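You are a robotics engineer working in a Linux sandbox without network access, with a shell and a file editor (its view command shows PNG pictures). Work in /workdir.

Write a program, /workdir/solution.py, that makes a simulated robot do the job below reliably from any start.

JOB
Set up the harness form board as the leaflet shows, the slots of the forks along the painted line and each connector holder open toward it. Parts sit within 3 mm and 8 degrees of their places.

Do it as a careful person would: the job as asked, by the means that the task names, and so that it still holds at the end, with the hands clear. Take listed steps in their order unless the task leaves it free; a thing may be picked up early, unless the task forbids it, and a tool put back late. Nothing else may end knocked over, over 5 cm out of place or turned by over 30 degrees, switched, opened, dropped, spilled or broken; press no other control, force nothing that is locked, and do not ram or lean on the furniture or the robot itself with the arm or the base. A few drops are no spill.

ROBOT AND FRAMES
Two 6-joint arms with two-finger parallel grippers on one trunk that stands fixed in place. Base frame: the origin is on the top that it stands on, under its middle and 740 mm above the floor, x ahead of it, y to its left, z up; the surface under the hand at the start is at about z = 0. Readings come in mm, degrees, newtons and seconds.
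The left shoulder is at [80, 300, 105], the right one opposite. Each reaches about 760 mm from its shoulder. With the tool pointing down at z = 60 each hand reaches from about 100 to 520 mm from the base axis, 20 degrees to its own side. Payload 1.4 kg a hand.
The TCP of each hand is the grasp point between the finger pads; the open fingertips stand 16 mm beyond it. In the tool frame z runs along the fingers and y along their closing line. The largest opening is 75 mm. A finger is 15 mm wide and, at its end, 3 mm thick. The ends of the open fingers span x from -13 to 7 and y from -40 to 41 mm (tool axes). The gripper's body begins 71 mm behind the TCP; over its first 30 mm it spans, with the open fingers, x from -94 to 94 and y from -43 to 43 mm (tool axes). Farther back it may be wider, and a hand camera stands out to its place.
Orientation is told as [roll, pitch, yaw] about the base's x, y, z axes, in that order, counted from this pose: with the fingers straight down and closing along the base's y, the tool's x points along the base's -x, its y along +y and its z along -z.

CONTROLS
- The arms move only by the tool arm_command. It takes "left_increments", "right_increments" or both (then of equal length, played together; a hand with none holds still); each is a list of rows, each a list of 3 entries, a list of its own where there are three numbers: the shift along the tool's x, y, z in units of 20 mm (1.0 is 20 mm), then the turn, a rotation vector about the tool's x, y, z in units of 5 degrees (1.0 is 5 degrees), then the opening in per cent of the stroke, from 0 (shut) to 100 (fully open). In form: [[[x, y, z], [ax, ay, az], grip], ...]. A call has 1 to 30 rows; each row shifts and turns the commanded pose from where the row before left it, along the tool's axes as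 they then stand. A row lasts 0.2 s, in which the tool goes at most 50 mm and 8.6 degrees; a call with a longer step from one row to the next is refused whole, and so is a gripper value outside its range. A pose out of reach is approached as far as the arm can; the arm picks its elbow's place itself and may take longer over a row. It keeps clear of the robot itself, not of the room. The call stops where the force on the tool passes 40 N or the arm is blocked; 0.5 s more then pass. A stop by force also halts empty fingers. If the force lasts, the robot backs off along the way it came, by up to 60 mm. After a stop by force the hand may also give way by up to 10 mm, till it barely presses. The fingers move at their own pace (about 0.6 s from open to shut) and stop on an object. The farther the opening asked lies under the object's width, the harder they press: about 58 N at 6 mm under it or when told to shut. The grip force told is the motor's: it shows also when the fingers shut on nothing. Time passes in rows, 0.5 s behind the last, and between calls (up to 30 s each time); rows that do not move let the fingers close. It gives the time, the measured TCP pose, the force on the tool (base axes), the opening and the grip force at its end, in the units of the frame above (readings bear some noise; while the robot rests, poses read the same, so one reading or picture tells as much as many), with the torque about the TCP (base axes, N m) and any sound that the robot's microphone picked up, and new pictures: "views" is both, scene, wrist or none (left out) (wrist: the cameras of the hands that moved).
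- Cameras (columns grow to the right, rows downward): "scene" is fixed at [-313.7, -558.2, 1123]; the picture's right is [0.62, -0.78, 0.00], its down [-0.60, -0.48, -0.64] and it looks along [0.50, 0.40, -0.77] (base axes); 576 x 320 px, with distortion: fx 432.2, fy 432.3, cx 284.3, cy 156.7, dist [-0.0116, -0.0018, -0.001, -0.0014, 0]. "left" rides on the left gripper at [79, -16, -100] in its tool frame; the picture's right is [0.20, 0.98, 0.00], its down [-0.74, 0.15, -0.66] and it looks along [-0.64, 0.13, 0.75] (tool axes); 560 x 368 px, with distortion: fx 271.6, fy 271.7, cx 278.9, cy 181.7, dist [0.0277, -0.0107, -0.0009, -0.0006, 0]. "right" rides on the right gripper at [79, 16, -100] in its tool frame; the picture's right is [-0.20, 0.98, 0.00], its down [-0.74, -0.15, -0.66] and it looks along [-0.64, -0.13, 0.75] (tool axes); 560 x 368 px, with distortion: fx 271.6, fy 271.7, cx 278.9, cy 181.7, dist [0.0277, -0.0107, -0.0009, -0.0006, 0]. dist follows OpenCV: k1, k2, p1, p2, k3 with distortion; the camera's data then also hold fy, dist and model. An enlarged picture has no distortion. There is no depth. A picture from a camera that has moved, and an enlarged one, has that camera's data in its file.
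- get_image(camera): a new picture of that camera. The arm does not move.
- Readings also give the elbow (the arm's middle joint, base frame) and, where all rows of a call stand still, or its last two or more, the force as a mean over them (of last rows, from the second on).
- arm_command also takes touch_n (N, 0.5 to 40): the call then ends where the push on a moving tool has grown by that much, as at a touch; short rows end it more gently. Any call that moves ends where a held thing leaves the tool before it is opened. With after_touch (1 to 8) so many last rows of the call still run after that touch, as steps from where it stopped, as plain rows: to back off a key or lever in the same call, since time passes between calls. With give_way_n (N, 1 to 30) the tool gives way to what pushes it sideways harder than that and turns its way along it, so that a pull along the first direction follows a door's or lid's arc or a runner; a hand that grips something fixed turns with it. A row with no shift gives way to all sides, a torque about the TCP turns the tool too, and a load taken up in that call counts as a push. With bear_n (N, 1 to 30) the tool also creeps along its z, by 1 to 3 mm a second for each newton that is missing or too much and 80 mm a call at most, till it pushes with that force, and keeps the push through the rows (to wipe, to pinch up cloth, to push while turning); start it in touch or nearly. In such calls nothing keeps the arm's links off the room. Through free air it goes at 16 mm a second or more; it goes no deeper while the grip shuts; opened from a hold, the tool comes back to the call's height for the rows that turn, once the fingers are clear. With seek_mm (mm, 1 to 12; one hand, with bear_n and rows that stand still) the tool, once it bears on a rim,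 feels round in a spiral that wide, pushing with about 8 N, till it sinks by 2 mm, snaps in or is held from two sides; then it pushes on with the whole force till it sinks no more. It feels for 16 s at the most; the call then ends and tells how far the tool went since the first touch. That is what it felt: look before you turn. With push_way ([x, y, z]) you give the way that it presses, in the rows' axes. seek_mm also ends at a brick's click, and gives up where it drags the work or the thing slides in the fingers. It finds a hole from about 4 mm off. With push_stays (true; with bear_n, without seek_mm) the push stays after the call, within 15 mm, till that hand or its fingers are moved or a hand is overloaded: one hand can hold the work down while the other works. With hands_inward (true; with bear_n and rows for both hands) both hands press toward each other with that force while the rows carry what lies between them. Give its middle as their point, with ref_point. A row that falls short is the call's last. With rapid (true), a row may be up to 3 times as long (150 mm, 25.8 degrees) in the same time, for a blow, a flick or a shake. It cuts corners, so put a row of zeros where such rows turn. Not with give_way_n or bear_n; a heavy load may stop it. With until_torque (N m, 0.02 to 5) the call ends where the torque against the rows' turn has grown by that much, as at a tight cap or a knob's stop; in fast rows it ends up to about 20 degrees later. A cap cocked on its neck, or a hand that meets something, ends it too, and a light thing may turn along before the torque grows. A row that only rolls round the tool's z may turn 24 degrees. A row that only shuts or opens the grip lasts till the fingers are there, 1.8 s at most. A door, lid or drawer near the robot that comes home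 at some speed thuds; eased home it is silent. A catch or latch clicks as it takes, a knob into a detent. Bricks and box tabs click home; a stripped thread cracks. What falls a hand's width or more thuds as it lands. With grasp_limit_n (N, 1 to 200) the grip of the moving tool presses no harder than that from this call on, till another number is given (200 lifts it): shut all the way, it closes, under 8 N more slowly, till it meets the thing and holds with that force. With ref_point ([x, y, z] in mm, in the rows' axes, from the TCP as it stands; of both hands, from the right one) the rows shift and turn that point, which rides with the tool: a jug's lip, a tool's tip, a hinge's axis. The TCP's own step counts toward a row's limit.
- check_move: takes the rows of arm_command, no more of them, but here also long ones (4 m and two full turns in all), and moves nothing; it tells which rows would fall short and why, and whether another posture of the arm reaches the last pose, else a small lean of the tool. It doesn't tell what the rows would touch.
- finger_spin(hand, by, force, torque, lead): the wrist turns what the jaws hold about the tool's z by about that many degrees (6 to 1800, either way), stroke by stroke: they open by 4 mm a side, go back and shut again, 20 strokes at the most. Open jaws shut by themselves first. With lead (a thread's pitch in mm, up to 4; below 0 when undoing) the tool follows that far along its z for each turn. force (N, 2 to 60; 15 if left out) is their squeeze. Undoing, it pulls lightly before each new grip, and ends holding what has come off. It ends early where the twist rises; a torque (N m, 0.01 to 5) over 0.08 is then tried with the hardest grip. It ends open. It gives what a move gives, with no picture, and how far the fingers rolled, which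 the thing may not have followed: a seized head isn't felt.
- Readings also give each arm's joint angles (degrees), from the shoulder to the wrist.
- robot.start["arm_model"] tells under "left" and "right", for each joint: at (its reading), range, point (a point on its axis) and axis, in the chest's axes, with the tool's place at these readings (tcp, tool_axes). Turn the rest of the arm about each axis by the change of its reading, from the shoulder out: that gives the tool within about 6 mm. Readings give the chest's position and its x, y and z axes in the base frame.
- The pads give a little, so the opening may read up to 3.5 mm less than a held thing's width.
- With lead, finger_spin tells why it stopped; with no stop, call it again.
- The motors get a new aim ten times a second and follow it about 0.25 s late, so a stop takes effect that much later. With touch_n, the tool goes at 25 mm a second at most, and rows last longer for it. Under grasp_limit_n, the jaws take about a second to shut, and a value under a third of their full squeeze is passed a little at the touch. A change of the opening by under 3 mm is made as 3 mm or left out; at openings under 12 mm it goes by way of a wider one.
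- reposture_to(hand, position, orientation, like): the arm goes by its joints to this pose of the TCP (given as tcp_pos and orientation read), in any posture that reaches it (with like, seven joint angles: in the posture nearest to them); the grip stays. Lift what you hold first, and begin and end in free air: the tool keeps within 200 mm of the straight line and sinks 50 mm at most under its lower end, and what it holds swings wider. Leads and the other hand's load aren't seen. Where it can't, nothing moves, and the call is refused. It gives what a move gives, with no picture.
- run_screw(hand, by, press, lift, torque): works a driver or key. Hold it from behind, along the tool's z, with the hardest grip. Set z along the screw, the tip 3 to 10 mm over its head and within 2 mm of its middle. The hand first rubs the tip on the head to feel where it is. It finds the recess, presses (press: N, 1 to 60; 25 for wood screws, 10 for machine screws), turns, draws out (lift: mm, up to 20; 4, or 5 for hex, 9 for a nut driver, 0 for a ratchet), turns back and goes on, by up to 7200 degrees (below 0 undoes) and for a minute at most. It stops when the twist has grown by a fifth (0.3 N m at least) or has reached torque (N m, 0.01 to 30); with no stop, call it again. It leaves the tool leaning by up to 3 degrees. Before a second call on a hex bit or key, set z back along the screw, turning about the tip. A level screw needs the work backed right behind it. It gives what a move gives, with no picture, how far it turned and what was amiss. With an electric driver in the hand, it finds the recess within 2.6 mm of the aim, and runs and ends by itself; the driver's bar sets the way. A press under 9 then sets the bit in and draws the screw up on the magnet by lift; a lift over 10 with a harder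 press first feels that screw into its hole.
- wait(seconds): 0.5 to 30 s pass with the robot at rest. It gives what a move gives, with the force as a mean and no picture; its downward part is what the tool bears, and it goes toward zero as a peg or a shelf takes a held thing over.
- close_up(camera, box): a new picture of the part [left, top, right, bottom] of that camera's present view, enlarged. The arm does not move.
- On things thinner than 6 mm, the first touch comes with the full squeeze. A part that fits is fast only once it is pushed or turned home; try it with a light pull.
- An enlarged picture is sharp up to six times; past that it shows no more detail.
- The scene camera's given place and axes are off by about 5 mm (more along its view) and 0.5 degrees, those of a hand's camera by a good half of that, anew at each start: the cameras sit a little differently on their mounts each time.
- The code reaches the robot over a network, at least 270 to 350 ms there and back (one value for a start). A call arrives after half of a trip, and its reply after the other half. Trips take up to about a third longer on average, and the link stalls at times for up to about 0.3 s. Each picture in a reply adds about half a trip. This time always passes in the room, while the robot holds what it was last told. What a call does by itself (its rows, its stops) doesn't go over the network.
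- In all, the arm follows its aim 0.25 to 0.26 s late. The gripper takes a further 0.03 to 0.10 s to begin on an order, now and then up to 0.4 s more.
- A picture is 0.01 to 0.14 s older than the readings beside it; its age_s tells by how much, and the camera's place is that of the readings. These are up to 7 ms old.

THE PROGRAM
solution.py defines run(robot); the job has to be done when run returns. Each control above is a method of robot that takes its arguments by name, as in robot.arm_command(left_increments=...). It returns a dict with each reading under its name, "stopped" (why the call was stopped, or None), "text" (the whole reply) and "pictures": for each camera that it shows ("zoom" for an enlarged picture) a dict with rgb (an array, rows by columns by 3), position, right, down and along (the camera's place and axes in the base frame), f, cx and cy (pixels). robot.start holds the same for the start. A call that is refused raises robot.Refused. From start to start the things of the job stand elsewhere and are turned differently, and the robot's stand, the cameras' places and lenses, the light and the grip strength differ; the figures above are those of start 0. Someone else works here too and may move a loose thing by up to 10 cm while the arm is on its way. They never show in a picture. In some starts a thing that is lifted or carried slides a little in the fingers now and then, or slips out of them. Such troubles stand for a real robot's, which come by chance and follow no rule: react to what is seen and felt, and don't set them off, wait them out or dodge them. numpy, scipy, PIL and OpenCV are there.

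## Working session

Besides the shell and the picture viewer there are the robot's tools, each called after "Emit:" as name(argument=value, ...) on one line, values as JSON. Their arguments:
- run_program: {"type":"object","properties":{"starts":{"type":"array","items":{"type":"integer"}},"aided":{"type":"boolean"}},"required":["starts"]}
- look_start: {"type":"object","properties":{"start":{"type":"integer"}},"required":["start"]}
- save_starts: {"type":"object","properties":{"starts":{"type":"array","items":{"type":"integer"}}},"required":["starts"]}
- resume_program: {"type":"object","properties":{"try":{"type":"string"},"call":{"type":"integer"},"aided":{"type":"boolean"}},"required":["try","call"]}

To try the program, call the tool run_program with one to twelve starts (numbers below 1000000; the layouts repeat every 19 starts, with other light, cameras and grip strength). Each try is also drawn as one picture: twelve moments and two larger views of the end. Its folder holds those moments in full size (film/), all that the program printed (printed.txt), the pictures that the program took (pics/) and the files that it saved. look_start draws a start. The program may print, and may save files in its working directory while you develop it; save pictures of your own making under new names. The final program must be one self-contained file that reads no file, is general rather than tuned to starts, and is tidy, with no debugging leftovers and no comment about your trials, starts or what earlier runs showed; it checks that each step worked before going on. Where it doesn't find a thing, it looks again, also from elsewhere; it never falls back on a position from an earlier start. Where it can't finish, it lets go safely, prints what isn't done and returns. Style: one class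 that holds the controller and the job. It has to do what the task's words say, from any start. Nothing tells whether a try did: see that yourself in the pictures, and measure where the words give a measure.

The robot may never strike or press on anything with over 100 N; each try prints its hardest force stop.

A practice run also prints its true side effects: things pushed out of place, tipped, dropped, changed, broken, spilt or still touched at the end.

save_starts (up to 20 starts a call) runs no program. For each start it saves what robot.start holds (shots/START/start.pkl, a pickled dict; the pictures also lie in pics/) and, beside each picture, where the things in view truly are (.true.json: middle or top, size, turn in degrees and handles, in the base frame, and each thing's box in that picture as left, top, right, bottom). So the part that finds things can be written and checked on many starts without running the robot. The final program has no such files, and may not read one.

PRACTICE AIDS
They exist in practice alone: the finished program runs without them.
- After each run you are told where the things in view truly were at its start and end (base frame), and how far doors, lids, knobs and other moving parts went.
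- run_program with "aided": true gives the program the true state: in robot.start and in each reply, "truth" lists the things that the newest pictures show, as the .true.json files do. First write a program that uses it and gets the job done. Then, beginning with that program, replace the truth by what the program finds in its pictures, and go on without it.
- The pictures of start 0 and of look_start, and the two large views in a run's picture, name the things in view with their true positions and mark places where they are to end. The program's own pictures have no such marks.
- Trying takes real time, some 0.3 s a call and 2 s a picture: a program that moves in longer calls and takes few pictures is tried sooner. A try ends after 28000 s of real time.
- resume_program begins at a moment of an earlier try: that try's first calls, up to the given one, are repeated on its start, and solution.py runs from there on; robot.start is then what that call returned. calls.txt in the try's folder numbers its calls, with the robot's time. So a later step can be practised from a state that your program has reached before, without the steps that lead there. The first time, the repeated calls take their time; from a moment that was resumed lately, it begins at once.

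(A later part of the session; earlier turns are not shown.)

```bash
cd /workdir && sed -n 1,340p src/50_job.py
```

```text
# ----------------------------------------------------------------------------------------------------- the job

@contextmanager
def reported(consequence):
    """Prints a mishap or a refusal by the robot and lets the work go on."""
    try:
        yield
    except Exception as mishap:
        print(f"{consequence}: {mishap}")


class FormBoardJob:
    """Finds the board and the parts with the hand cameras and sets the parts, checking each step."""

    def __init__(self, robot):
        self.robot = robot
        self.random = np.random.default_rng(0)
        self.base = np.array([-320.0, 0, 0])
        self.arms = [Record(name=name, side=side, errors=np.zeros((5, 6)), drift=np.eye(4), sightings=[],
                            casts=[], grip=NARROW, ordered=100, held=None)
                     for name, side in (("left", 1), ("right", -1))]
        self.note(robot.start)
        for arm in self.arms:
            arm.first_q = arm.q
            arm.mount = self.camera_mount(arm, robot.start["pictures"][arm.name])
            arm.balls = gripper_balls(arm.mount[:3, 3])
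        self.table = box(pose(-100 * Z), (2000, 2000, 100))
        self.board = box(pose(BOARD_TOP / 2 * Z), BOARD_HALF)
        self.blocks, self.parts, self.suspects = [], [], []
        self.leaflet = self.leaflet_box(pose((140, 0, 0)), 350)
        self.ground = np.stack(np.meshgrid(np.arange(-350, 400, 2.0), np.arange(-700, 700, 2.0), [0]), -1)[:, :, 0]
        self.maps = {name: np.zeros(self.ground.shape[:2], np.float32) for name in ("white", "wood")}
        self.cells = np.array(list(product(range(-330, 341, 20), range(-550, 551, 20), [0])), float)
        self.unseen = np.ones(len(self.cells))

    # --------------------------------------------------------------------------------------------- the arms

    def note(self, reply):
        for arm in self.arms:
            if arm.name + "_tcp_pos" in reply:
                arm.q = joint_angles(arm.side, pose((-60, -300 * arm.side, 0)) @ read_tool(reply, arm.name))
                arm.opening = reply[arm.name + "_opening"]
                arm.force = np.array(reply[arm.name + "_wrist_force"])
        return reply

    def other(self, arm):
        return self.arms[arm is self.arms[0]]

    def tool(self, arm, q=None):
        """Where the tool truly is at these joint readings, or at the present ones."""
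        return true_tool(arm.side, arm.q if q is None else q, self.base, arm.errors)

    def frames(self, arm, q):
        """Where the links and the tool truly are at these joint readings."""
        foot = foot_pose(arm.side, self.base)
        return [foot @ frame for frame in link_frames(arm.side, joint_angles(arm.side, inv(foot) @ self.tool(arm, q)))]

    def foot(self, arm):
        """The pose from which the arm's readings count."""
        return foot_pose(arm.side, self.base) @ untwist(arm.errors[3])

    def joints(self, arm, T):
        """The joint readings at which the tool truly is at T, and how far they are from a limit."""
        true = joint_angles(arm.side, inv(self.foot(arm)) @ T)
        q = true - joint_errors(arm.side, true - arm.errors[0], arm.errors)
        return q, self.margin(arm, q)

    @staticmethod
    def margin(arm, q):
        """How far the joints are from their limits, and the elbow from being so straight that the readings fail."""
        heading = np.radians(-arm.side * q[..., 0])
        offset = arm.errors[3, 0] * np.cos(heading) + arm.errors[3, 1] * np.sin(heading)
        bend = q[..., 2] + min(arm.errors[0, 2], 0) - ELBOW_BEND
        return np.minimum(joint_margin(q), bend - 10 - np.maximum(2 * offset, -0.7 * offset))

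    def supports(self):
        return [self.table, self.board] + self.blocks

    @staticmethod
    def leaflet_box(edge, half_width):
        """The leaflet, leaning back from its lower edge."""
        return box(edge @ spin(Y, 28) @ pose((40, 0, 150)), (42, half_width, 158))

    def trunk_boxes(self):
        """The robot's mast and the feet of its arms."""
        base = pose((*self.base[:2], 0), self.base[2] * Z)
        return [box(base @ pose(middle), half) for middle, half in TRUNK]

    def robot_boxes(self, arm, whole=False):
        """The robot's trunk and the other arm, which is parked while this one works; with whole also this one."""
        boxes = self.trunk_boxes()
        for each in self.arms:
            frames = self.frames(each, each.q if each is arm else PARKED)
            if whole or each is not arm:
                boxes += [box(frames[1] @ pose((0, 0, 140)), (38, 45, 170)),
                          box(frames[2] @ pose((-30, 0, 125)), (70, 48, 170))]
            if each is not arm:
                boxes += [box(frames[3] @ pose((-38, 0, 40)), (78, 45, 80)),
                          box(frames[6] @ pose((0, 0, -62)), (100, 66, 80))]
        return boxes

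    def surroundings(self):
        return [self.leaflet] + BOUNDS

    @staticmethod
    def part_box(part):
        return box(part.T @ pose(part.shape.middle), part.shape.half)

    def part_boxes(self, but=None):
        return ([self.part_box(p) for p in self.parts if p is not but]
                + [box(pose(s.place), (20, 20, 40)) for s in self.suspects])

    def clearance(self, arm, q, opening=None, but=None):
        """The room around the arm and what it holds at each row of joint readings, and its lowest height."""
        opening = np.reshape(max(arm.grip, arm.opening) if opening is None else opening, (-1, 1, 1))
        hand = arm.balls[:, :3] + opening / 2 * arm.balls[:, 4:] * Y
        frames, read = self.frames(arm, q), link_frames(arm.side, q)
        guarded = np.minimum(box_distance(apply(read[6], hand), FOOT_GUARD),
                             box_distance(apply(inv(read[1]) @ read[6], hand), UPPER_ARM_GUARD))
        room = (guarded - arm.balls[:, 3]).min(1, initial=60)
        centres, radii = [apply(frames[6], hand)], [arm.balls[:, 3]]
        for link, centre, radius in LINK_BALLS:
            centres.append(apply(frames[link], [centre]))
            radii.append([radius])
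        if arm.held and but is None:
            shape, but = arm.held.shape, arm.held
            centres.append(apply(frames[6] @ arm.held.in_hand, np.outer([6, 27, 2 * shape.half[2] - 12], Z)))
            radii.append([7] + [norm(shape.half[:2])] * 2)
        centres, radii = np.concatenate(centres, 1).astype(np.float32), np.concatenate(radii)
        middle = apply(frames[6], (0, 0, -60))
        for b in self.supports() + self.surroundings() + self.robot_boxes(arm) + self.part_boxes(but):
            near = box_distance(middle, b) < (260 if b.half.max() < 40 else 2000)
            if near.any():
                room[near] = np.minimum(room[near], (box_distance(centres[near], b) - radii).min(1))
        return room, (centres[..., 2] - radii).min(1)

    def raised(self, arm, T, shift):
        """Joint readings for the tool shifted from T, turned no more than the joints need, best outward; or None."""
        outward = -spin(Z, self.base[2] - arm.side * self.joints(arm, T)[0][0])[:3, 1]
        ways = unit(np.array(list(product((-1, 0, 1), repeat=3)))) @ [outward, np.cross(Z, outward), T[:3, 2]]
        for turns in (np.outer(np.arange(0, 45, 1.5), outward), np.vstack([n * ways for n in range(3, 25, 3)])):
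            q, margin = self.joints(arm, pose(shift) @ turned_about(T[:3, 3], turns) @ T)
            if (margin > 1.5).any():
                return q[np.argmax(margin > 1.5)]
        return None

    def between(self, arm, a, b, step):
        """Joint readings after a up to b, with the tool moving at most step mm or a fifth as many degrees each."""
        tools = link_frames(arm.side, np.linspace(a, b, 9))[6]
        moves = twist(inv(tools[:-1]) @ tools[1:])
        length = 8 * max(norm(moves[:, :3], axis=1).max(), 5 * norm(moves[:, 3:], axis=1).max())
        return np.linspace(a, b, int(length / step) + 2)[1:]

    def find_way(self, arm, goal, detours=0):
        """Joint readings to pass on a clear way to the goal, high above loose things where it can; or None."""
        nodes = [arm.q, goal]
        for q in (arm.q, goal):
            T = self.tool(arm, q)
            up = max(125 - T[2, 3], 25) * Z
            inward = -spin(Z, self.base[2] - arm.side * q[0])[:3, 0]
            nodes += [self.raised(arm, T, up + more) for more in (0, 40 * Z, 80 * inward, -60 * inward)]
            nodes += [np.r_[q[0], -15, 100, 80, 90, q[5]], np.r_[q[0], PARKED[1:]], np.r_[PARKED[:5], q[5]]]
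            if detours:
                near = q + self.random.normal(size=(400, 6)) * (12, 12, 12, 12, 12, 30)
                room, height = self.clearance(arm, near)
                nodes += list(near[(room > 15) & (height > 40) & (self.margin(arm, near) > 3)][:detours])
        nodes = [q for q in nodes if q is not None]
        ends = self.clearance(arm, np.array(nodes[:2]))[0]
        queue, done = [(0.0, True, [0])], set()
        while queue:
            cost, checked, way = heapq.heappop(queue)
            if way[-1] in done:
                continue
            if not checked:
                room, height = self.clearance(arm, self.between(arm, nodes[way[-2]], nodes[way[-1]], 15))
                if room.min() > min([10] + [ends[i] - 1.5 for i in way[-2:] if i < 2]):
                    risk = 2 * np.maximum(25 - room, 0).sum() + 1.5 * np.maximum(80 - height, 0).sum()
                    heapq.heappush(queue, (cost + risk, True, way))
            elif way[-1] == 1:
                return [nodes[i] for i in way[1:]]
            else:
                done.add(way[-1])
                for i in set(range(len(nodes))) - done:
                    length = norm((nodes[i] - nodes[way[-1]]) * (6, 6, 5, 4, 4, 2))
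                    heapq.heappush(queue, (cost + length + 20, False, way + [i]))
        return None if detours else self.find_way(arm, goal, 10)

    def rows(self, arm, path):
        """The rows that take the tool from where it is read through these joint readings."""
        tools = link_frames(arm.side, np.vstack([arm.q, path]))[6]
        return [[(move[:3] / 20).tolist(), (move[3:] / 5).tolist(), 100 * arm.grip / STROKE]
                for move in twist(inv(tools[:-1]) @ tools[1:])]

    def send(self, arm, rows, **options):
        """Plays rows; tells whether they ran to their end, and raises if the held part is gone."""
        for first in range(0, len(rows), 30):
            reply = self.note(self.robot.arm_command(**{arm.name + "_increments": rows[first:first + 30]}, **options))
            arm.ordered = rows[first:first + 30][-1][2]
            if arm.held and arm.opening < 6:
                part, arm.held, arm.grip = arm.held, None, NARROW
                part.T = pose(apply(self.tool(arm) @ part.in_hand, part.shape.middle) * (1, 1, 0))
                self.lose(part)
                raise RuntimeError("a part slipped out of the fingers")
            if reply["stopped"] or "out of reach" in reply["text"]:
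                return False
        return True

    def follow(self, arm, way, step=36):
        """Goes through joint readings, starting and ending gently; the fingers keep still for half the way."""
        path = np.vstack([arm.q] + [self.between(arm, a, b, step) for a, b in zip([arm.q] + way, way)])
        path = np.vstack([(2 * path[0] + path[1]) / 3, path[1:-1], (path[-2] + 3 * path[-1]) / 4, path[-1]])
        rows = self.rows(arm, path)
        for row in rows[:len(rows) // 2]:
            row[2] = arm.ordered
        return self.send(arm, rows)

    def allowed(self, arm, way):
        """Whether the robot says that it can go through these joint readings."""
        count = 30 // len(way)
        path = np.vstack([np.linspace(a, b, count + 1)[1:] for a, b in zip([arm.q] + way, way)])
        try:
            reply = self.robot.check_move(**{arm.name + "_increments": self.rows(arm, path)})
        except self.robot.Refused:
            return False
        return "short" not in reply["text"]

    def travel(self, arm, goal, then=()):
        """Takes the arm to the goal, if there is a way and the robot could then go on as given."""
        way = self.find_way(arm, goal)
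        return (way is not None and (goal is PARKED or self.park(self.other(arm)))
                and self.allowed(arm, way + list(then)) and self.follow(arm, way))

    def park(self, arm):
        """Folds the arm up out of the way, backing out of a tight place first if need be."""
        for _ in range(5):
            if abs(arm.q - PARKED).max() < 8 or self.travel(arm, PARKED):
                return True
            self.back_out(arm)
        return False

    def back_out(self, arm):
        """Makes a small move that the robot allows, toward more room and height."""
        steps = self.random.normal(size=(300, 6)) * (2, 2, 2, 3, 3, 6)
        steps = steps[joint_margin(arm.q + steps) > 0.5]
        value = sum(np.dot((1, 0.3), self.clearance(arm, arm.q + share * steps)) for share in (0.3, 0.6, 1))
        for q in arm.q + steps[np.argsort(-value)[:30:3]]:
            if self.allowed(arm, [q]):
                self.follow(arm, [q], 15)
                return

    # -------------------------------------------------------------------------------------------- calibration

    @staticmethod
    def camera_mount(arm, picture):
        """The camera's pose in the tool frame, corrected by where the fingers appear."""
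        axes = np.transpose([picture[name] for name in ("right", "down", "along")])
        camera = pose(picture["position"], Rotation.from_matrix(axes).as_rotvec(degrees=True))
        mount = inv(pose((60, 300 * arm.side, 0)) @ link_frames(arm.side, arm.q)[6]) @ camera
        view = make_view(picture, mount)
        view.tints = {"dark": np.clip((4.45 - np.log(view.rgb[..., 0] + 8)) / 0.3, -1, 1)}
        view.depth = np.full(view.size[::-1], 1000, np.float32)
        match = outline_matcher(view, gripper_pieces(arm.opening, 3), "dark")
        fits = [align(view, pose(shift), match, (14, 10, 6, 4, 3, 3), mount, [6, 6, 6, 0.3, 0.3, 0.3])
                for shift in 4 * np.array([0 * X, X, -X, Y, -Y, Z, -Z])]
        return inv(max(fits, key=lambda fit: fit.hits).T) @ mount

    def sight_board(self, arm, view, learn=True):
        """Measures the camera's pose against the board, if enough of it shows, and learns from that."""
        match, frame = board_matcher(view), self.tool(arm, view.q)
        loose = len(arm.sightings) < 3
        best = None
        for attempt in range(60 if loose else 1):
            jolt = frame @ untwist(min(attempt, 1) * self.random.normal(size=6) * (14, 14, 8, 2, 2, 2)) @ inv(frame)
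            reaches = (30, 20, 12, 8, 5, 3, 3) if loose else (8, 5, 3, 3)
            fit = align(view, jolt, match, reaches, frame, [20, 20, 20, 5, 5, 5])
            if best is None or fit.hits * fit.share > best.hits * best.share:
                best = fit
            if best.share > 0.8:
                break
        if best.hits < (200 if loose else 60) or best.share < 0.6:
            return
        if learn:
            covariance = inv(best.information + 1e-3 * np.eye(6)) + np.diag([0.4, 0.4, 0.4, 0.1, 0.1, 0.1]) ** 2
            weight = inv(np.linalg.cholesky(covariance))
            arm.sightings.append(Record(q=view.q, inverse=inv(frame) @ best.T, weight=weight))
            self.calibrate()
        view.T = self.camera(arm, view.q)
        view.T = inv(align(view, np.eye(4), match, (5, 3, 3), frame, [1.5, 1.5, 1.5, 0.4, 0.4, 0.4]).T) @ view.T

    def calibrate(self):
        """Fits the robot's place and the errors of both arms to all sightings of the board.

        In their first posture the hands are taken to be where they are read, which tells where the trunk stands.
        """
        def misses(x):
            base = x[:3]
            found = [x[3:], 1e-3 * (base - self.base)]
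            for arm, errors in zip(self.arms, x[3:].reshape(2, 5, 6) * ERROR_SPREAD):
                tools = true_tool(arm.side, np.array([arm.first_q] + [s.q for s in arm.sightings]), base, errors)
                read = foot_pose(arm.side, base) @ link_frames(arm.side, arm.first_q)[6]
                found.append((tools[0, :3, 3] - read[:3, 3]) / 2.5)
                if arm.sightings:
                    miss = twist([s.inverse for s in arm.sightings] @ tools[1:] @ untwist(errors[4]))
                    found.append(np.ravel([s.weight for s in arm.sightings] @ miss[..., None]))
            return np.concatenate(found)

        start = np.r_[self.base, np.ravel([arm.errors / ERROR_SPREAD for arm in self.arms])]
        x = least_squares(misses, start, loss="soft_l1", f_scale=3, x_scale="jac", max_nfev=12, ftol=1e-3).x
        self.base = x[:3]
        for arm, errors in zip(self.arms, x[3:].reshape(2, 5, 6) * ERROR_SPREAD):
            arm.errors = errors

    def camera(self, arm, q):
        return self.tool(arm, q) @ untwist(arm.errors[4]) @ arm.mount

    def find_board(self):
        """Looks over the table from above each arm's foot till the board is found."""
        for arm in self.arms:
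            self.follow(arm, [PARKED])
        views = []
        for headings in ((-5, 40), (-35, 18, 60), (5, 30)):
            for arm in self.arms:
                for heading in headings:
                    self.follow(arm, [np.array([heading, -18, 100, 86, 90, 0.0])])
                    views.append((arm, self.picture(arm)))
                    self.chart(views[-1][1])
                self.follow(arm, [PARKED])
            place, score = self.find_rectangle("white", BOARD_HALF, 30, np.zeros(3), (150, 520), range(-30, 31, 3))
            if score > 0.15:
                self.base = twist(inv(place) @ pose((*self.base[:2], 0), self.base[2] * Z))[[0, 1, 5]]
                for chart in self.maps.values():
                    chart[:] = 0
                for arm, view in sorted(views, key=lambda pair: abs(self.tool(pair[0], pair[1].q)[1, 3])):
                    view.T = self.camera(arm, view.q)
                    self.sight_board(arm, view)
                if any(arm.sightings for arm in self.arms):
                    return views
        raise RuntimeError("the board was not found")

    def learn_arms(self):
```

```bash
cd /workdir && sed -n 341,660p src/50_job.py
```

```text
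        """Looks at the board from varied postures till the errors of both arms are known."""
        views = self.find_board()
        rim = BOARD_EDGES[0][::8]
        for arm in sorted(self.arms, key=lambda a: -len(a.sightings)):
            def worth(q, cameras):
                known = np.array([s.q for s in arm.sightings] + [arm.q])
                novelty = norm((q[:, None] - known) * (1, 1, 1, 1, 1, 0.5), axis=2).min(1)
                return 150 * self.in_sight(cameras, rim).mean(1) + np.minimum(novelty, 70)

            for _ in range(9):
                if len(arm.sightings) >= 6:
                    break
                if self.go_looking(arm, rim, (230, 380), worth, 55 if len(arm.sightings) < 2 else 30):
                    views.append((arm, self.picture(arm)))
                    self.sight_board(arm, views[-1][1])
                    if len(arm.sightings) > 3:
                        self.take_in(arm, views[-1][1])
        for arm, view in views:
            view.T = self.camera(arm, view.q)
            self.chart(view)
        self.place_furniture()

    # ------------------------------------------------------------------------------------------------ looking

    def picture(self, arm):
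        """A new view from the arm's camera, brought to one brightness and to one colour of the table."""
        reply = self.note(self.robot.get_image(camera=arm.name))
        view = self.view_of(arm, reply["pictures"][arm.name], self.camera(arm, arm.q))
        view.rgb *= 130 / np.median(view.rgb[..., 0][view.gripper == 0])
        table = tints(view.rgb)["table"] > -0.9
        if table.mean() > 0.1:
            arm.casts.append(np.median(view.rgb[table] / (view.rgb[table][:, :1] + 1e-3), 0) / TABLE_COLOUR)
        view.rgb /= np.median(arm.casts or [1], 0)
        view.tints = tints(view.rgb)
        return view

    @staticmethod
    def view_of(arm, picture, T):
        view = make_view(picture, T)
        view.q, (view.gripper, view.gripper_depth) = arm.q, gripper_depth(view, arm.mount, arm.opening)
        return view

    def mark_known(self, arm, view, but=None):
        """Notes for each pixel how far off the first known thing is, and whether colours there may mislead."""
        ways = rays(view, coarse_grid(view))
        eye = view.T[:3, 3]
        plain = ray_range(eye, ways, self.supports())
        busy = ray_range(eye, ways, self.surroundings() + self.robot_boxes(arm, whole=True), 2)
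        view.ground = full_size(view, np.minimum(plain, 2000))
        view.depth = np.minimum(full_size(view, np.minimum(plain, busy).clip(0, 2000)), view.gripper_depth)
        view.clutter = np.maximum(full_size(view, busy < plain + 1), view.gripper)
        for part in self.parts:
            depth = apply(inv(view.T), self.middle(part))[2]
            if part is not but and depth > 50:
                covered = silhouette(view, part.shape.pieces, inv(view.T) @ part.T, 2) > 0
                view.depth[covered] = np.minimum(view.depth[covered], depth)
                if but is not None and but.colour == part.colour:
                    view.clutter[covered] = 1

    def close_up(self, arm, view, place, but=None):
        """An enlarged picture around a place in the arm's present view; None if the place is outside it."""
        seen = apply(inv(view.T), place)
        uv = pixels(view, seen)
        if seen[2] < 40 or not in_picture(view, uv):
            return None
        half = view.size / 2 * np.clip(90 * view.f * norm(seen) / seen[2] ** 2 / view.size[1], 1 / 6, 0.8)
        uv = np.clip(uv, half, view.size - half)
        left, top, right, bottom = np.r_[uv - half, uv + half].round().astype(int).tolist()
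        reply = self.robot.close_up(camera=arm.name, box=[left, top, right, bottom])
        near = self.view_of(arm, reply["pictures"]["zoom"], view.T)
        near.rgb *= np.divide(cv2.mean(view.rgb[top:bottom, left:right])[:3], cv2.mean(near.rgb)[:3])
        near.tints = tints(near.rgb)
        self.mark_known(arm, near, but)
        return near

    def look(self, arm, but=None, learn=True):
        view = self.picture(arm)
        self.sight_board(arm, view, learn)
        arm.drift = self.camera(arm, view.q) @ inv(view.T)
        if arm.held:
            arm.held.T = view.T @ inv(arm.mount) @ arm.held.in_hand
        self.take_in(arm, view, but)
        return view

    def chart(self, view):
        """Enters in the maps where the picture shows white and wooden things on the table."""
        points = [apply(inv(view.T), self.ground + height * Z) for height in (0, BOARD_TOP)]
        low, high = [pixels(view, p) for p in points]
        weight = 0.6 * np.clip(2 - norm(points[0], axis=2) / 350, 0, 1) * (points[1][..., 2] > 40)
        for uv in (low, high):
            weight *= in_picture(view, uv) & (sample(view.gripper, uv) == 0)
        table, white, wood = [np.maximum(view.tints[name], 0) for name in ("table", "white", "wood")]
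        white, wood = white - table - wood, wood - table - white
        for name, value in (("white", sample(white, low)), ("wood", np.minimum(sample(wood, low), sample(wood, high)))):
            self.maps[name] += weight * abs(value) * (np.sign(value) - self.maps[name])

    def find_rectangle(self, name, half, rim, middle, reach, turns, open_behind=False):
        """The pose within reach of middle at which a rectangle fits one of the maps best, and how well."""
        size = int(norm(np.add(half[:2], rim)) / 2) + 1
        around = 2.0 * np.stack(np.meshgrid(*[np.arange(-size, size + 1)] * 2, [0]), -1)[:, :, 0]
        span = np.array(reach) // 2
        chart = cv2.getRectSubPix(np.pad(np.tanh(3 * self.maps[name]), 1), 2 * (span + size) + 1,
                                  (middle - self.ground[0, 0])[:2] / 2 + 1)
        best = None, -np.inf
        for turn in turns:
            local = apply(spin(Z, -turn), around)[..., :2]
            beyond = (abs(local) - half[:2]).max(-1)
            template = np.clip(-beyond, -1, 1) * (abs(beyond) < rim) * ~(open_behind & (local[..., 0] > 0))
            _, score, _, at = cv2.minMaxLoc(cv2.matchTemplate(chart, template.astype(np.float32), cv2.TM_CCORR))
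            if score / abs(template).sum() > best[1]:
                best = pose(middle + np.r_[2 * (at - span), 0], turn * Z), score / abs(template).sum()
        return best

    def place_furniture(self):
        """Finds the leaflet and the two peg blocks in the maps."""
        place, score = self.find_rectangle("white", (40, 210), 20, 240 * X, (160, 200), range(-24, 25, 2), True)
        if score > 0.3:
            self.leaflet = self.leaflet_box(place @ pose(-40 * X), 222)
        self.blocks = []
        for side in (-1, 1):
            place, score = self.find_rectangle("wood", BLOCK_HALF, 30, 320 * side * Y, (160, 160), range(-90, 90, 6))
            turns = twist(place)[5] + np.arange(-5, 6)
            place, score = self.find_rectangle("wood", BLOCK_HALF, 10, place[:3, 3], (16, 16), turns)
            if score > 0.15:
                self.blocks.append(box(place @ pose(BOARD_TOP / 2 * Z), BLOCK_HALF))

    def take_in(self, arm, view, but=None):
        """Brings the maps and the lists of parts and suspects up to date with a picture, all but one part."""
        self.chart(view)
        self.mark_known(arm, view)
        explained = {colour: view.gripper.copy() for colour in KINDS}
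        for part in list(self.parts):
            C = inv(view.T) @ part.T
            middle = apply(C, part.shape.middle)
            if middle[2] < 50:
                continue
            covered = silhouette(view, part.shape.pieces, C) > 0
            shown = covered & (view.depth > middle[2] - 20)
            around = silhouette(view, part.shape.pieces, C, 3 + 0.015 * middle[2])
            if part is not but and in_picture(view, pixels(view, middle), 20) and shown.sum() > 0.7 * covered.sum():
                if (view.tints[part.colour][around > view.gripper] > 0).sum() > 0.45 * shown.sum():
                    part.seen = view
                elif norm(middle) < 450:
                    if not self.examine(arm, view, part):
                        self.lose(part)
                        continue
                    around = silhouette(view, part.shape.pieces, inv(view.T) @ part.T, 5)
            explained[part.colour] |= around
        found = [(colour, *blob) for colour in KINDS for blob in self.blobs(view, colour, explained[colour])]
        earlier = self.suspects
        self.suspects = [s for s in earlier if not self.shows(view, s.place[None] * (1, 1, 0))[0]]
        for colour, place, whole in found:
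            if but is None or but.colour != colour or norm(self.middle(but) - place) > 45:
                self.register(arm, view, colour, place, whole, earlier)
        self.unseen[self.shows(view, self.cells)] *= 0.1

    @staticmethod
    def shows(view, places):
        """Whether a part at each of these places on the table would show whole and near."""
        offsets = np.array([(0, 0, 60), (25, 0, 25), (-25, 0, 25), (0, 25, 25), (0, -25, 25)])
        points = apply(inv(view.T), places + offsets[:, None])
        return (visible(view, points * 0.9) & (norm(points, axis=2) < 480)).all(0)

    def blobs(self, view, colour, explained):
        """The places of patches of a colour that may be parts, and whether each shows whole and near."""
        mask = ((view.tints[colour] > 0) & (explained == 0)).astype(np.uint8)
        free = mask * (view.clutter == 0)
        width = cv2.distanceTransform(free, cv2.DIST_L2, 3) * view.ground / view.f
        count, labels = cv2.connectedComponents(free)
        for label in np.unique(labels[width > (10 if colour == "black" else 5)]):
            patch = (labels == label).astype(np.uint8)
            uv = np.argwhere(patch)[:, ::-1].astype(float)
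            way, depth = rays(view, uv.mean(0)), np.median(view.ground[patch > 0])
            place = view.T[:3, 3] + way * (depth + 22 / min(way[2], -0.2))
            area = len(uv) * (depth / view.f) ** 2 / norm(way)
            if 150 < area < 8000 and norm(self.cells - place, axis=1).min() < 55:
                cut = (cv2.dilate(patch, np.ones((5, 5))) & view.gripper).any() or not in_picture(view, uv).all()
                yield place, not cut and norm(place - view.T[:3, 3]) < 480

    def register(self, arm, view, colour, place, whole, earlier):
        """Enters a patch of colour as a part if its pose can be made out, else as a suspect."""
        def same(suspect):
            return suspect.colour == colour and norm(suspect.place - place) < 70

        looks = max([s.looks for s in earlier if same(s)] + [[]], key=len)
        self.suspects = [s for s in self.suspects if not same(s)]
        shape = SHAPES[KINDS[colour]]
        part = Record(colour=colour, shape=shape, T=pose(place - shape.middle), lead=0, seen=view)
        if not (whole and self.examine(arm, view, part)):
            self.suspects.append(Record(colour=colour, place=place, looks=looks))
            return
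        twins = [p for p in self.parts if p.colour == colour and p is not arm.held]
        if twins:
            gaps = np.array([norm(self.middle(p) - self.middle(part)) for p in twins])
            if gaps.min() < 15:
                self.forget(twins[np.argmin(gaps)])
            elif colour not in self.missing():
                self.lose(twins[np.argmin(gaps + [500 * (p.seen is view or self.is_home(p)) for p in twins])])
        self.parts.append(part)

    def examine(self, arm, view, part):
        """Finds the part's pose anew in an enlarged picture; tells whether that worked."""
        near = self.close_up(arm, view, self.middle(part), part)
        if near is None:
            return False
        fit = identify(near, part, self.middle(part), self.supports())
        if fit.doubt < FAIR_FIT:
            part.T, part.lead = at_rest(part.shape, fit.T, view.T[:3, 3], self.supports()), fit.lead
        return fit.doubt < FAIR_FIT

    def forget(self, part):
        self.parts = [p for p in self.parts if p is not part]

    def lose(self, part):
        """Strikes a part off the list and marks the table around its last place as unseen."""
        self.forget(part)
        self.suspects.append(Record(colour=part.colour, place=self.middle(part), looks=[]))
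        self.unseen[norm(self.cells - self.middle(part), axis=1) < 140] = 5

    @staticmethod
    def middle(part):
        return apply(part.T, part.shape.middle)

    @staticmethod
    def in_sight(cameras, points):
        """For each camera pose, which points lie in the part of its picture that the shut fingers leave free."""
        x, y, z = np.moveaxis(apply(inv(cameras), points), -1, 0)
        return (abs(x) < 0.95 * z - 40) & (y > 35 - 0.65 * z) & (y < np.minimum(1.7 * abs(x) - 0.2 * z, 0.38 * z) - 30)

    def go_looking(self, arm, targets, distances, worth, room=20):
        """Takes the arm to the posture worth most among many from which its camera sees one of the targets."""
        count, arm.grip = 6000, NARROW
        heading, tilt, roll, distance, aside = self.random.uniform(
            (0, 0, 0, distances[0], -22), (360, 55, 360, distances[1], 22), (count, 5)).T
        cameras = (pose(self.random.choice(targets, count)) @ spin(Z, heading) @ spin(Y, 180 - tilt)
                   @ pose(np.outer(-distance, Z), np.outer(roll, Z)) @ spin(Y, aside) @ spin(X, -22))
        q, margin = self.joints(arm, cameras @ inv(arm.mount))
        usable = (margin > 3) & (abs(q[:, 0]) < 115) & (abs(q[:, 4] - 90) < 55) & (q[:, 1] > -50)
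        q, cameras = q[usable], cameras[usable]
        if not len(q):
            return False
        value = worth(q, cameras)
        order = np.argsort(0.15 * norm((q - arm.q) * (1, 1, 1, 1, 1, 0.7), axis=1) - value)[:300]
        free, height = self.clearance(arm, q[order])
        order = order[(free > room) & (height > 65 + room) & (value[order] > 0)]
        return any(self.travel(arm, goal) for goal in q[order[:8]])

    def unhidden(self, arm, cameras, points):
        """For each camera pose, which points are in sight, near enough and not behind anything."""
        ways = points - cameras[:, None, :3, 3]
        shown = self.in_sight(cameras, points) & (norm(ways, axis=2) < 440)
        eyes = np.broadcast_to(cameras[:, None, :3, 3], ways.shape)
        shown[shown] = ray_range(eyes[shown], ways[shown], [self.leaflet] + self.robot_boxes(arm)) > 0.99
        return shown

    def nearest_arms(self, place):
        return sorted(self.arms, key=lambda arm: norm(self.tool(arm, PARKED)[:2, 3] - place[:2]))

    def look_at(self, place, looks):
        """Brings a camera to see a place from a new side, which joins the looks; gives the arm, or None."""
        points = place + 15 * np.array([X, -X, Y, -Y, Z])
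        for arm in self.nearest_arms(place):
            def worth(q, cameras):
                ways = cameras[:, :3, 3] - place
                novelty = np.min([angle_between(unit(ways), way) for way in looks + [Z]], 0)
                plain = ray_range(place, -unit(ways), [self.leaflet] + self.robot_boxes(arm), 20) > 80
                return self.unhidden(arm, cameras, points).all(1) * (100 + np.minimum(novelty, 40) + 40 * plain
                                                                     - 0.15 * norm(ways, axis=1))

            if self.go_looking(arm, place[None], (170, 400), worth):
                looks.append(unit(self.camera(arm, arm.q)[:3, 3] - place))
                return arm
        looks.append(Z)
        return None

    def missing(self):
        """The colours of which fewer parts are known than the leaflet calls for."""
        return {colour for colour in GOALS if sum(p.colour == colour for p in self.parts) < len(GOALS[colour])}

    def survey(self, patience):
        """Searches the table till all parts are known or so many looks are spent, the places not yet seen first."""
        likely = np.where((abs(self.cells[:, :2]) < (270, 480)).all(1), 1, 0.15)
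        for b in self.trunk_boxes() + self.surroundings():
            likely *= box_distance(self.cells + 10 * Z, b) > 10
        likely *= ray_range(self.cells, np.tile(Z, (len(self.cells), 1)), [self.leaflet]) > 1000
        arm = max(self.arms, key=lambda a: abs(a.q - PARKED).max())
        for _ in range(patience):
            if not self.missing():
                break
            doubtful = [s for s in self.suspects if s.colour in self.missing() and len(s.looks) < 4]
            mine = [s for s in doubtful if self.nearest_arms(s.place)[0] is arm]
            own = arm.side * (self.cells[:, 1] - self.base[1]) > 0
            weight = self.unseen * likely
            if mine:
                suspect = min(mine, key=lambda s: len(s.looks))
                looker = self.look_at(suspect.place, suspect.looks)
                if looker:
                    self.look(looker)
            elif weight[own].sum() < (0.5 if doubtful else 0.25) * weight.sum():
                arm = self.other(arm)
            else:
                chosen = self.random.choice(len(weight), 150, p=weight / weight.sum())
                targets = self.cells[chosen] + 25 * Z
                if self.go_looking(arm, targets, (240, 400), lambda q, c: 4.0 * self.unhidden(arm, c, targets).sum(1)):
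                    view = self.look(arm)
                    self.unseen[self.unhidden(arm, view.T[None], self.cells + 25 * Z)[0]] *= 0.5
                else:
                    self.unseen[own] *= 0.5
        self.place_furniture()
```

```bash
cd /workdir && sed -n 1,240p src/60_work.py
```

```text
    # ----------------------------------------------------------------------------------------------- planning

    def room_for(self, part, places):
        """How far the places are from other parts and from what stands around."""
        boxes = self.part_boxes(part) + self.surroundings() + self.trunk_boxes()
        return np.min([box_distance(places, b) for b in boxes], 0)

    def awkwardness(self, places):
        """How far the places are from the distance at which an arm works best, and how much too near the mast."""
        reach = np.min([abs(norm((places - self.foot(arm)[:3, 3])[:, :2], axis=1) - 330) for arm in self.arms], 0)
        return reach + np.maximum(250 - norm(places[:, :2] - self.base[:2], axis=1), 0)

    def free_seats(self, part, seats):
        """Those of the seats that no other part stands in or lies over."""
        return [T for T, room in zip(seats, self.room_for(part, apply(seats, 25 * Z))) if room > 22]

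    @staticmethod
    def is_at(part, goal):
        shift, turn = pose_difference(part.shape, part.T, goal)
        return shift < 0.1 and turn < 0.1

    def is_home(self, part):
        return any(self.is_at(part, goal) for goal in GOALS[part.colour])

    def open_goals(self, colour):
        own = [p for p in self.parts if p.colour == colour]
        return [goal for goal in GOALS[colour] if not any(self.is_at(part, goal) for part in own)]

    def beds(self, part, T):
        """Poses in which the part lies as at T on a free patch of the board or the table."""
        on_board = [(x, y, BOARD_TOP) for x in (-55, 0, 55) for y in (-120, -40, 40, 120)]
        places = np.array(on_board + list(product(range(-220, 221, 40), range(-440, 441, 40), [0])), float)
        room = self.room_for(part, places + 10 * Z)
        for b in self.supports()[1:]:
            room = np.where(places[:, 2] > 0, room, np.minimum(room, 10 + box_distance(places, b)))
        chosen = []
        for i in np.argsort(0.3 * self.awkwardness(places) - np.minimum(room, 90) - places[:, 2]):
            if room[i] > 48 and len(chosen) < 8 and all(norm(places[i] - place) > 75 for place in chosen):
                chosen.append(places[i])
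        T = pose(-apply(T, part.shape.middle)) @ T
        T = pose(-gap_under(part.shape, T, [self.table]) * Z) @ T
        return [pose(place, turn * Z) @ T for place in chosen for turn in range(0, 360, 30)]

    def plan(self, part, goal, avoid):
        """The next leg of the best way to get a part to its goal: which arm, which grip, and where to put it.

        The part may wait in a free hole or be laid down on the way. Tool poses near those in avoid are left out.
        """
        tools, widths, grip_costs = grips(part)
        if any(arm.held is part for arm in self.arms):
            tools, widths = np.r_[tools, [inv(part.in_hand)]], np.r_[widths, part.width]
            grip_costs = np.r_[grip_costs, 10]
            costs = np.full((1, 2, len(tools)), np.inf)
            costs[0, [arm.held is part for arm in self.arms], -1] = 0
        else:
            costs = 0.7 * np.array([[self.pose_costs(arm, part, part.T @ tools, widths, avoid) for arm in self.arms]])
        finals = self.free_seats(part, goal @ part.shape.turns)
        if not finals or np.isinf(costs).all():
            return None
        rest = levelled(part.shape, part.T)[0]
        groups = [finals, self.free_seats(part, SEATS)]
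        groups += [self.beds(part, T) for T in ([rest] if abs(rest[2, 2]) < 0.5 else [spin(Y, 90), spin(X, 90)])]
        spots, checked, best = [part.T], {0}, None
        for level, group in enumerate(filter(len, groups)):
            floor = self.floor_costs(group[0], part.shape, tools, widths)
            usable = np.isfinite(floor)
            spots, costs = spots + group, np.r_[costs, np.tile(floor, (len(group), 2, 1))]
            poses = np.array(group)[:, None] @ tools[usable]
            for number, arm in enumerate(self.arms):
                costs[-len(group):, number, usable] += self.reach_costs(arm, poses, avoid)
            aiming = np.multiply.outer([[False]] + [[in_hole(spot)] for spot in spots[1:]], blind_costs(part, tools))
            while True:
                total, legs = cheapest_legs(costs + aiming + (grip_costs + LEG_COST) / 2, len(finals))
                unchecked = {leg[2] for leg in legs} - checked
                if not unchecked:
                    break
                for spot, (number, arm) in product(unchecked, enumerate(self.arms)):
                    usable = np.isfinite(costs[spot, number])
                    poses = spots[spot] @ tools[usable]
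                    costs[spot, number, usable] = self.pose_costs(arm, part, poses, widths[usable], avoid)
                checked |= unchecked
            if legs:
                number, grip, spot = legs[0]
                best = Record(arm=self.arms[number], grip=tools[grip], width=widths[grip], spot=spots[spot], cost=total)
                if total < (level + 2) * (LEG_COST + 15):
                    break
        return best

    def next_move(self, colour, avoid):
        """The part to move next and where to: one of this colour to its place, or else one that is in the way."""
        goals = self.open_goals(colour)
        loose = [p for p in self.parts if not self.is_home(p)]
        own = [p for p in loose if p.colour == colour]
        if not own or not goals:
            return None
        legs = [[self.plan(part, goal, avoid) for goal in goals] for part in own]
        costs = np.array([[leg.cost if leg else 1000 for leg in row] for row in legs])
        row, column = min(zip(*linear_sum_assignment(costs)), key=lambda pair: costs[pair])
        if legs[row][column]:
            return own[row], goals[column]
        places = np.array([self.middle(p) for p in own] + [goal[:3, 3] for goal in goals])

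        def distance(T):
            return norm(places - T[:3, 3], axis=1).min()

        for part in sorted(loose, key=lambda p: distance(p.T)):
            for spare in sorted(self.free_seats(part, SPARE_SEATS), key=distance, reverse=True):
                if distance(part.T) < 110 < distance(spare) and self.plan(part, spare, avoid):
                    return part, spare
        return None

    def reach_costs(self, arm, tools, avoid):
        """Costs for having the tool at these poses and just above them, as far as the joints go."""
        costs = np.full(tools.shape[:-2], np.inf)
        usable = (tools[..., 2, 2] < -0.34) & (abs(tools[..., 2, 1]) < 0.8)
        for who, T in avoid:
            if who is arm:
                change = tools - T
                usable &= (norm(change[..., :3, 3], axis=-1) > 25) | (norm(change[..., :3, :3], axis=(-2, -1)) > 0.3)
        T = inv(self.foot(arm)) @ tools[usable]
        if len(T):
            low, high = [joint_angles(arm.side, pose(lift * Z) @ T) - arm.errors[0] for lift in (0, LIFT)]
            margin = np.minimum(self.margin(arm, low), self.margin(arm, high))
            lean = angle_between(T[:, :3, 2], -Z)
            way = norm((low - arm.q) * (1, 1, 1, 1, 1, 0.5), axis=1)
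            cost = 15 / np.maximum(margin, 1) + (lean / 15) ** 2 + 15 * abs(T[:, 2, 1]) + 0.05 * np.minimum(way, 80)
            costs[usable] = np.where(margin > 2, cost, np.inf)
        return costs

    @staticmethod
    def room_costs(tight, wide):
        """Costs for the room that is left around the hand with the narrowest and with the widest opening."""
        return np.where(tight > 0.4, 14 / np.maximum(tight, 0.4) + 6 / np.maximum(wide, 1), np.inf)

    def floor_costs(self, spot, shape, tools, widths):
        """A first guess at the costs for the room between these grips and the top that bears the part."""
        balls, rooms = self.arms[0].balls, []
        top = BOARD_TOP if in_hole(spot) else gap_under(shape, spot, [self.table])
        for gap in (GAPS[-1], GAPS[0]):
            centres = apply(spot @ tools, balls[:, :3] + (widths[:, None, None] + gap) / 2 * balls[:, 4:] * Y)
            over_top = norm((centres - apply(spot, shape.middle))[..., :2], axis=-1) < 45
            rooms.append((centres[..., 2] - balls[:, 3] - top * over_top).min(-1))
        return self.room_costs(*rooms) + 2

    def pose_costs(self, arm, part, tools, widths, avoid):
        """Costs for holding the part with the tool at these poses: for the joints and for the room around."""
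        costs = self.reach_costs(arm, tools, avoid)
        usable = np.isfinite(costs)
        if usable.any():
            q = self.joints(arm, tools[usable])[0]
            rooms = [self.clearance(arm, q, widths[usable] + gap, part)[0] for gap in (GAPS[-1], GAPS[0])]
            costs[usable] += self.room_costs(*rooms)
        return costs

    # ----------------------------------------------------------------------------------------------- handling

    def opening_at(self, arm, part, T, width):
        """The widest of the usual openings for which there is room with the tool at T."""
        openings = width + np.array(GAPS)
        room = self.clearance(arm, np.tile(self.joints(arm, T)[0], (len(GAPS), 1)), openings, part)[0]
        return openings[np.argmax(room >= min(room.max(), 3.5) - 0.3)]

    def place_of(self, arm):
        """The tool's pose, as corrected by the last picture."""
        return inv(arm.drift) @ self.tool(arm)

    def glide(self, arm, T, step=10, **options):
        """Moves the tool straight to T."""
        now = self.place_of(arm)
        move = twist(inv(now) @ T)
        count = int(max(norm(move[:3]) / step, norm(move[3:]) / 3)) + 1
        path = self.joints(arm, arm.drift @ now @ untwist(np.outer(np.arange(1, count + 1) / count, move)))[0]
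        return self.send(arm, self.rows(arm, path), **options)

    def approach(self, arm, T, way, heights, tolerance):
        """Nears T along a way by steps, each of which makes up for what the soft joints left over before."""
        for height in heights:
            if not self.glide(arm, pose(height * way) @ T):
                return False
        for _ in range(4):
            miss = self.place_of(arm)[:3, 3] - T[:3, 3]
            miss -= (miss @ way) * way
            if norm(miss) < tolerance:
                break
            self.glide(arm, pose(heights[-1] * way + 0.3 * miss) @ T)
        return norm(miss) < 3

    def set_fingers(self, arm, opening):
        arm.grip = opening
        self.send(arm, self.rows(arm, [arm.q] * 2))

    def way_out(self, T):
        """The way from a grip that is nearest to straight up and runs along the pads."""
        return unit(Z - T[2, 1] * T[:3, 1])

    def hover(self, arm, T, height, back=0):
        """Takes the tool to a place above T, and back from it along the fingers, from which it can go down to T."""
        out = self.way_out(T)
        above = self.raised(arm, T, height * out - back * T[:3, 2])
        return above is not None and self.travel(arm, above, self.joints(arm, np.array([pose(LIFT * out) @ T, T]))[0])

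    def over(self, arm, T):
        """Whether the tool is about above T."""
        now = self.place_of(arm)
        offset = now[:3, 3] - T[:3, 3]
        return norm(np.cross(offset, self.way_out(T))) < 20 and norm(twist(inv(T) @ now)[3:]) < 22

    def pick(self, part, goal, avoid):
        """Looks at the part from just above, grips it and lifts it; gives the leg that this begins, or None."""
        seen = None
        for _ in range(12):
            leg = None if self.is_home(part) else self.plan(part, goal, avoid)
            if leg is None:
                break
            arm, T = leg.arm, part.T @ leg.grip
            arm.grip = self.opening_at(arm, part, T, leg.width)
            if seen is arm and self.over(arm, T @ pose(-STAND_OFF * Z)):
                self.take(arm, part, leg, avoid)
                return leg if arm.held else None
            seen = None
            if not self.hover(arm, T, LIFT + 5, STAND_OFF):
                avoid.append((arm, T))
            elif self.examine(arm, self.look(arm, part), part):
                self.place_furniture()
                seen = arm
            else:
                avoid.append((arm, T))
                self.lose(part)
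                break
        return None

    def take(self, arm, part, leg, avoid):
        """Goes down from above the part, shuts the fingers and rises; they hold it if they stop at its width."""
        T, opening = part.T @ leg.grip, arm.grip
        out = self.way_out(T)
        self.rise(arm, T, 42)
        arrived = self.approach(arm, T, out, (LIFT, 8), 1.5) and self.approach(arm, T, out, (3, 0), 3)
        reached = T if arrived else self.place_of(arm)
        if arrived or box_distance(apply(reached, FINGERTIP * Z), self.part_box(part)) < -6:
            self.set_fingers(arm, 0)
```

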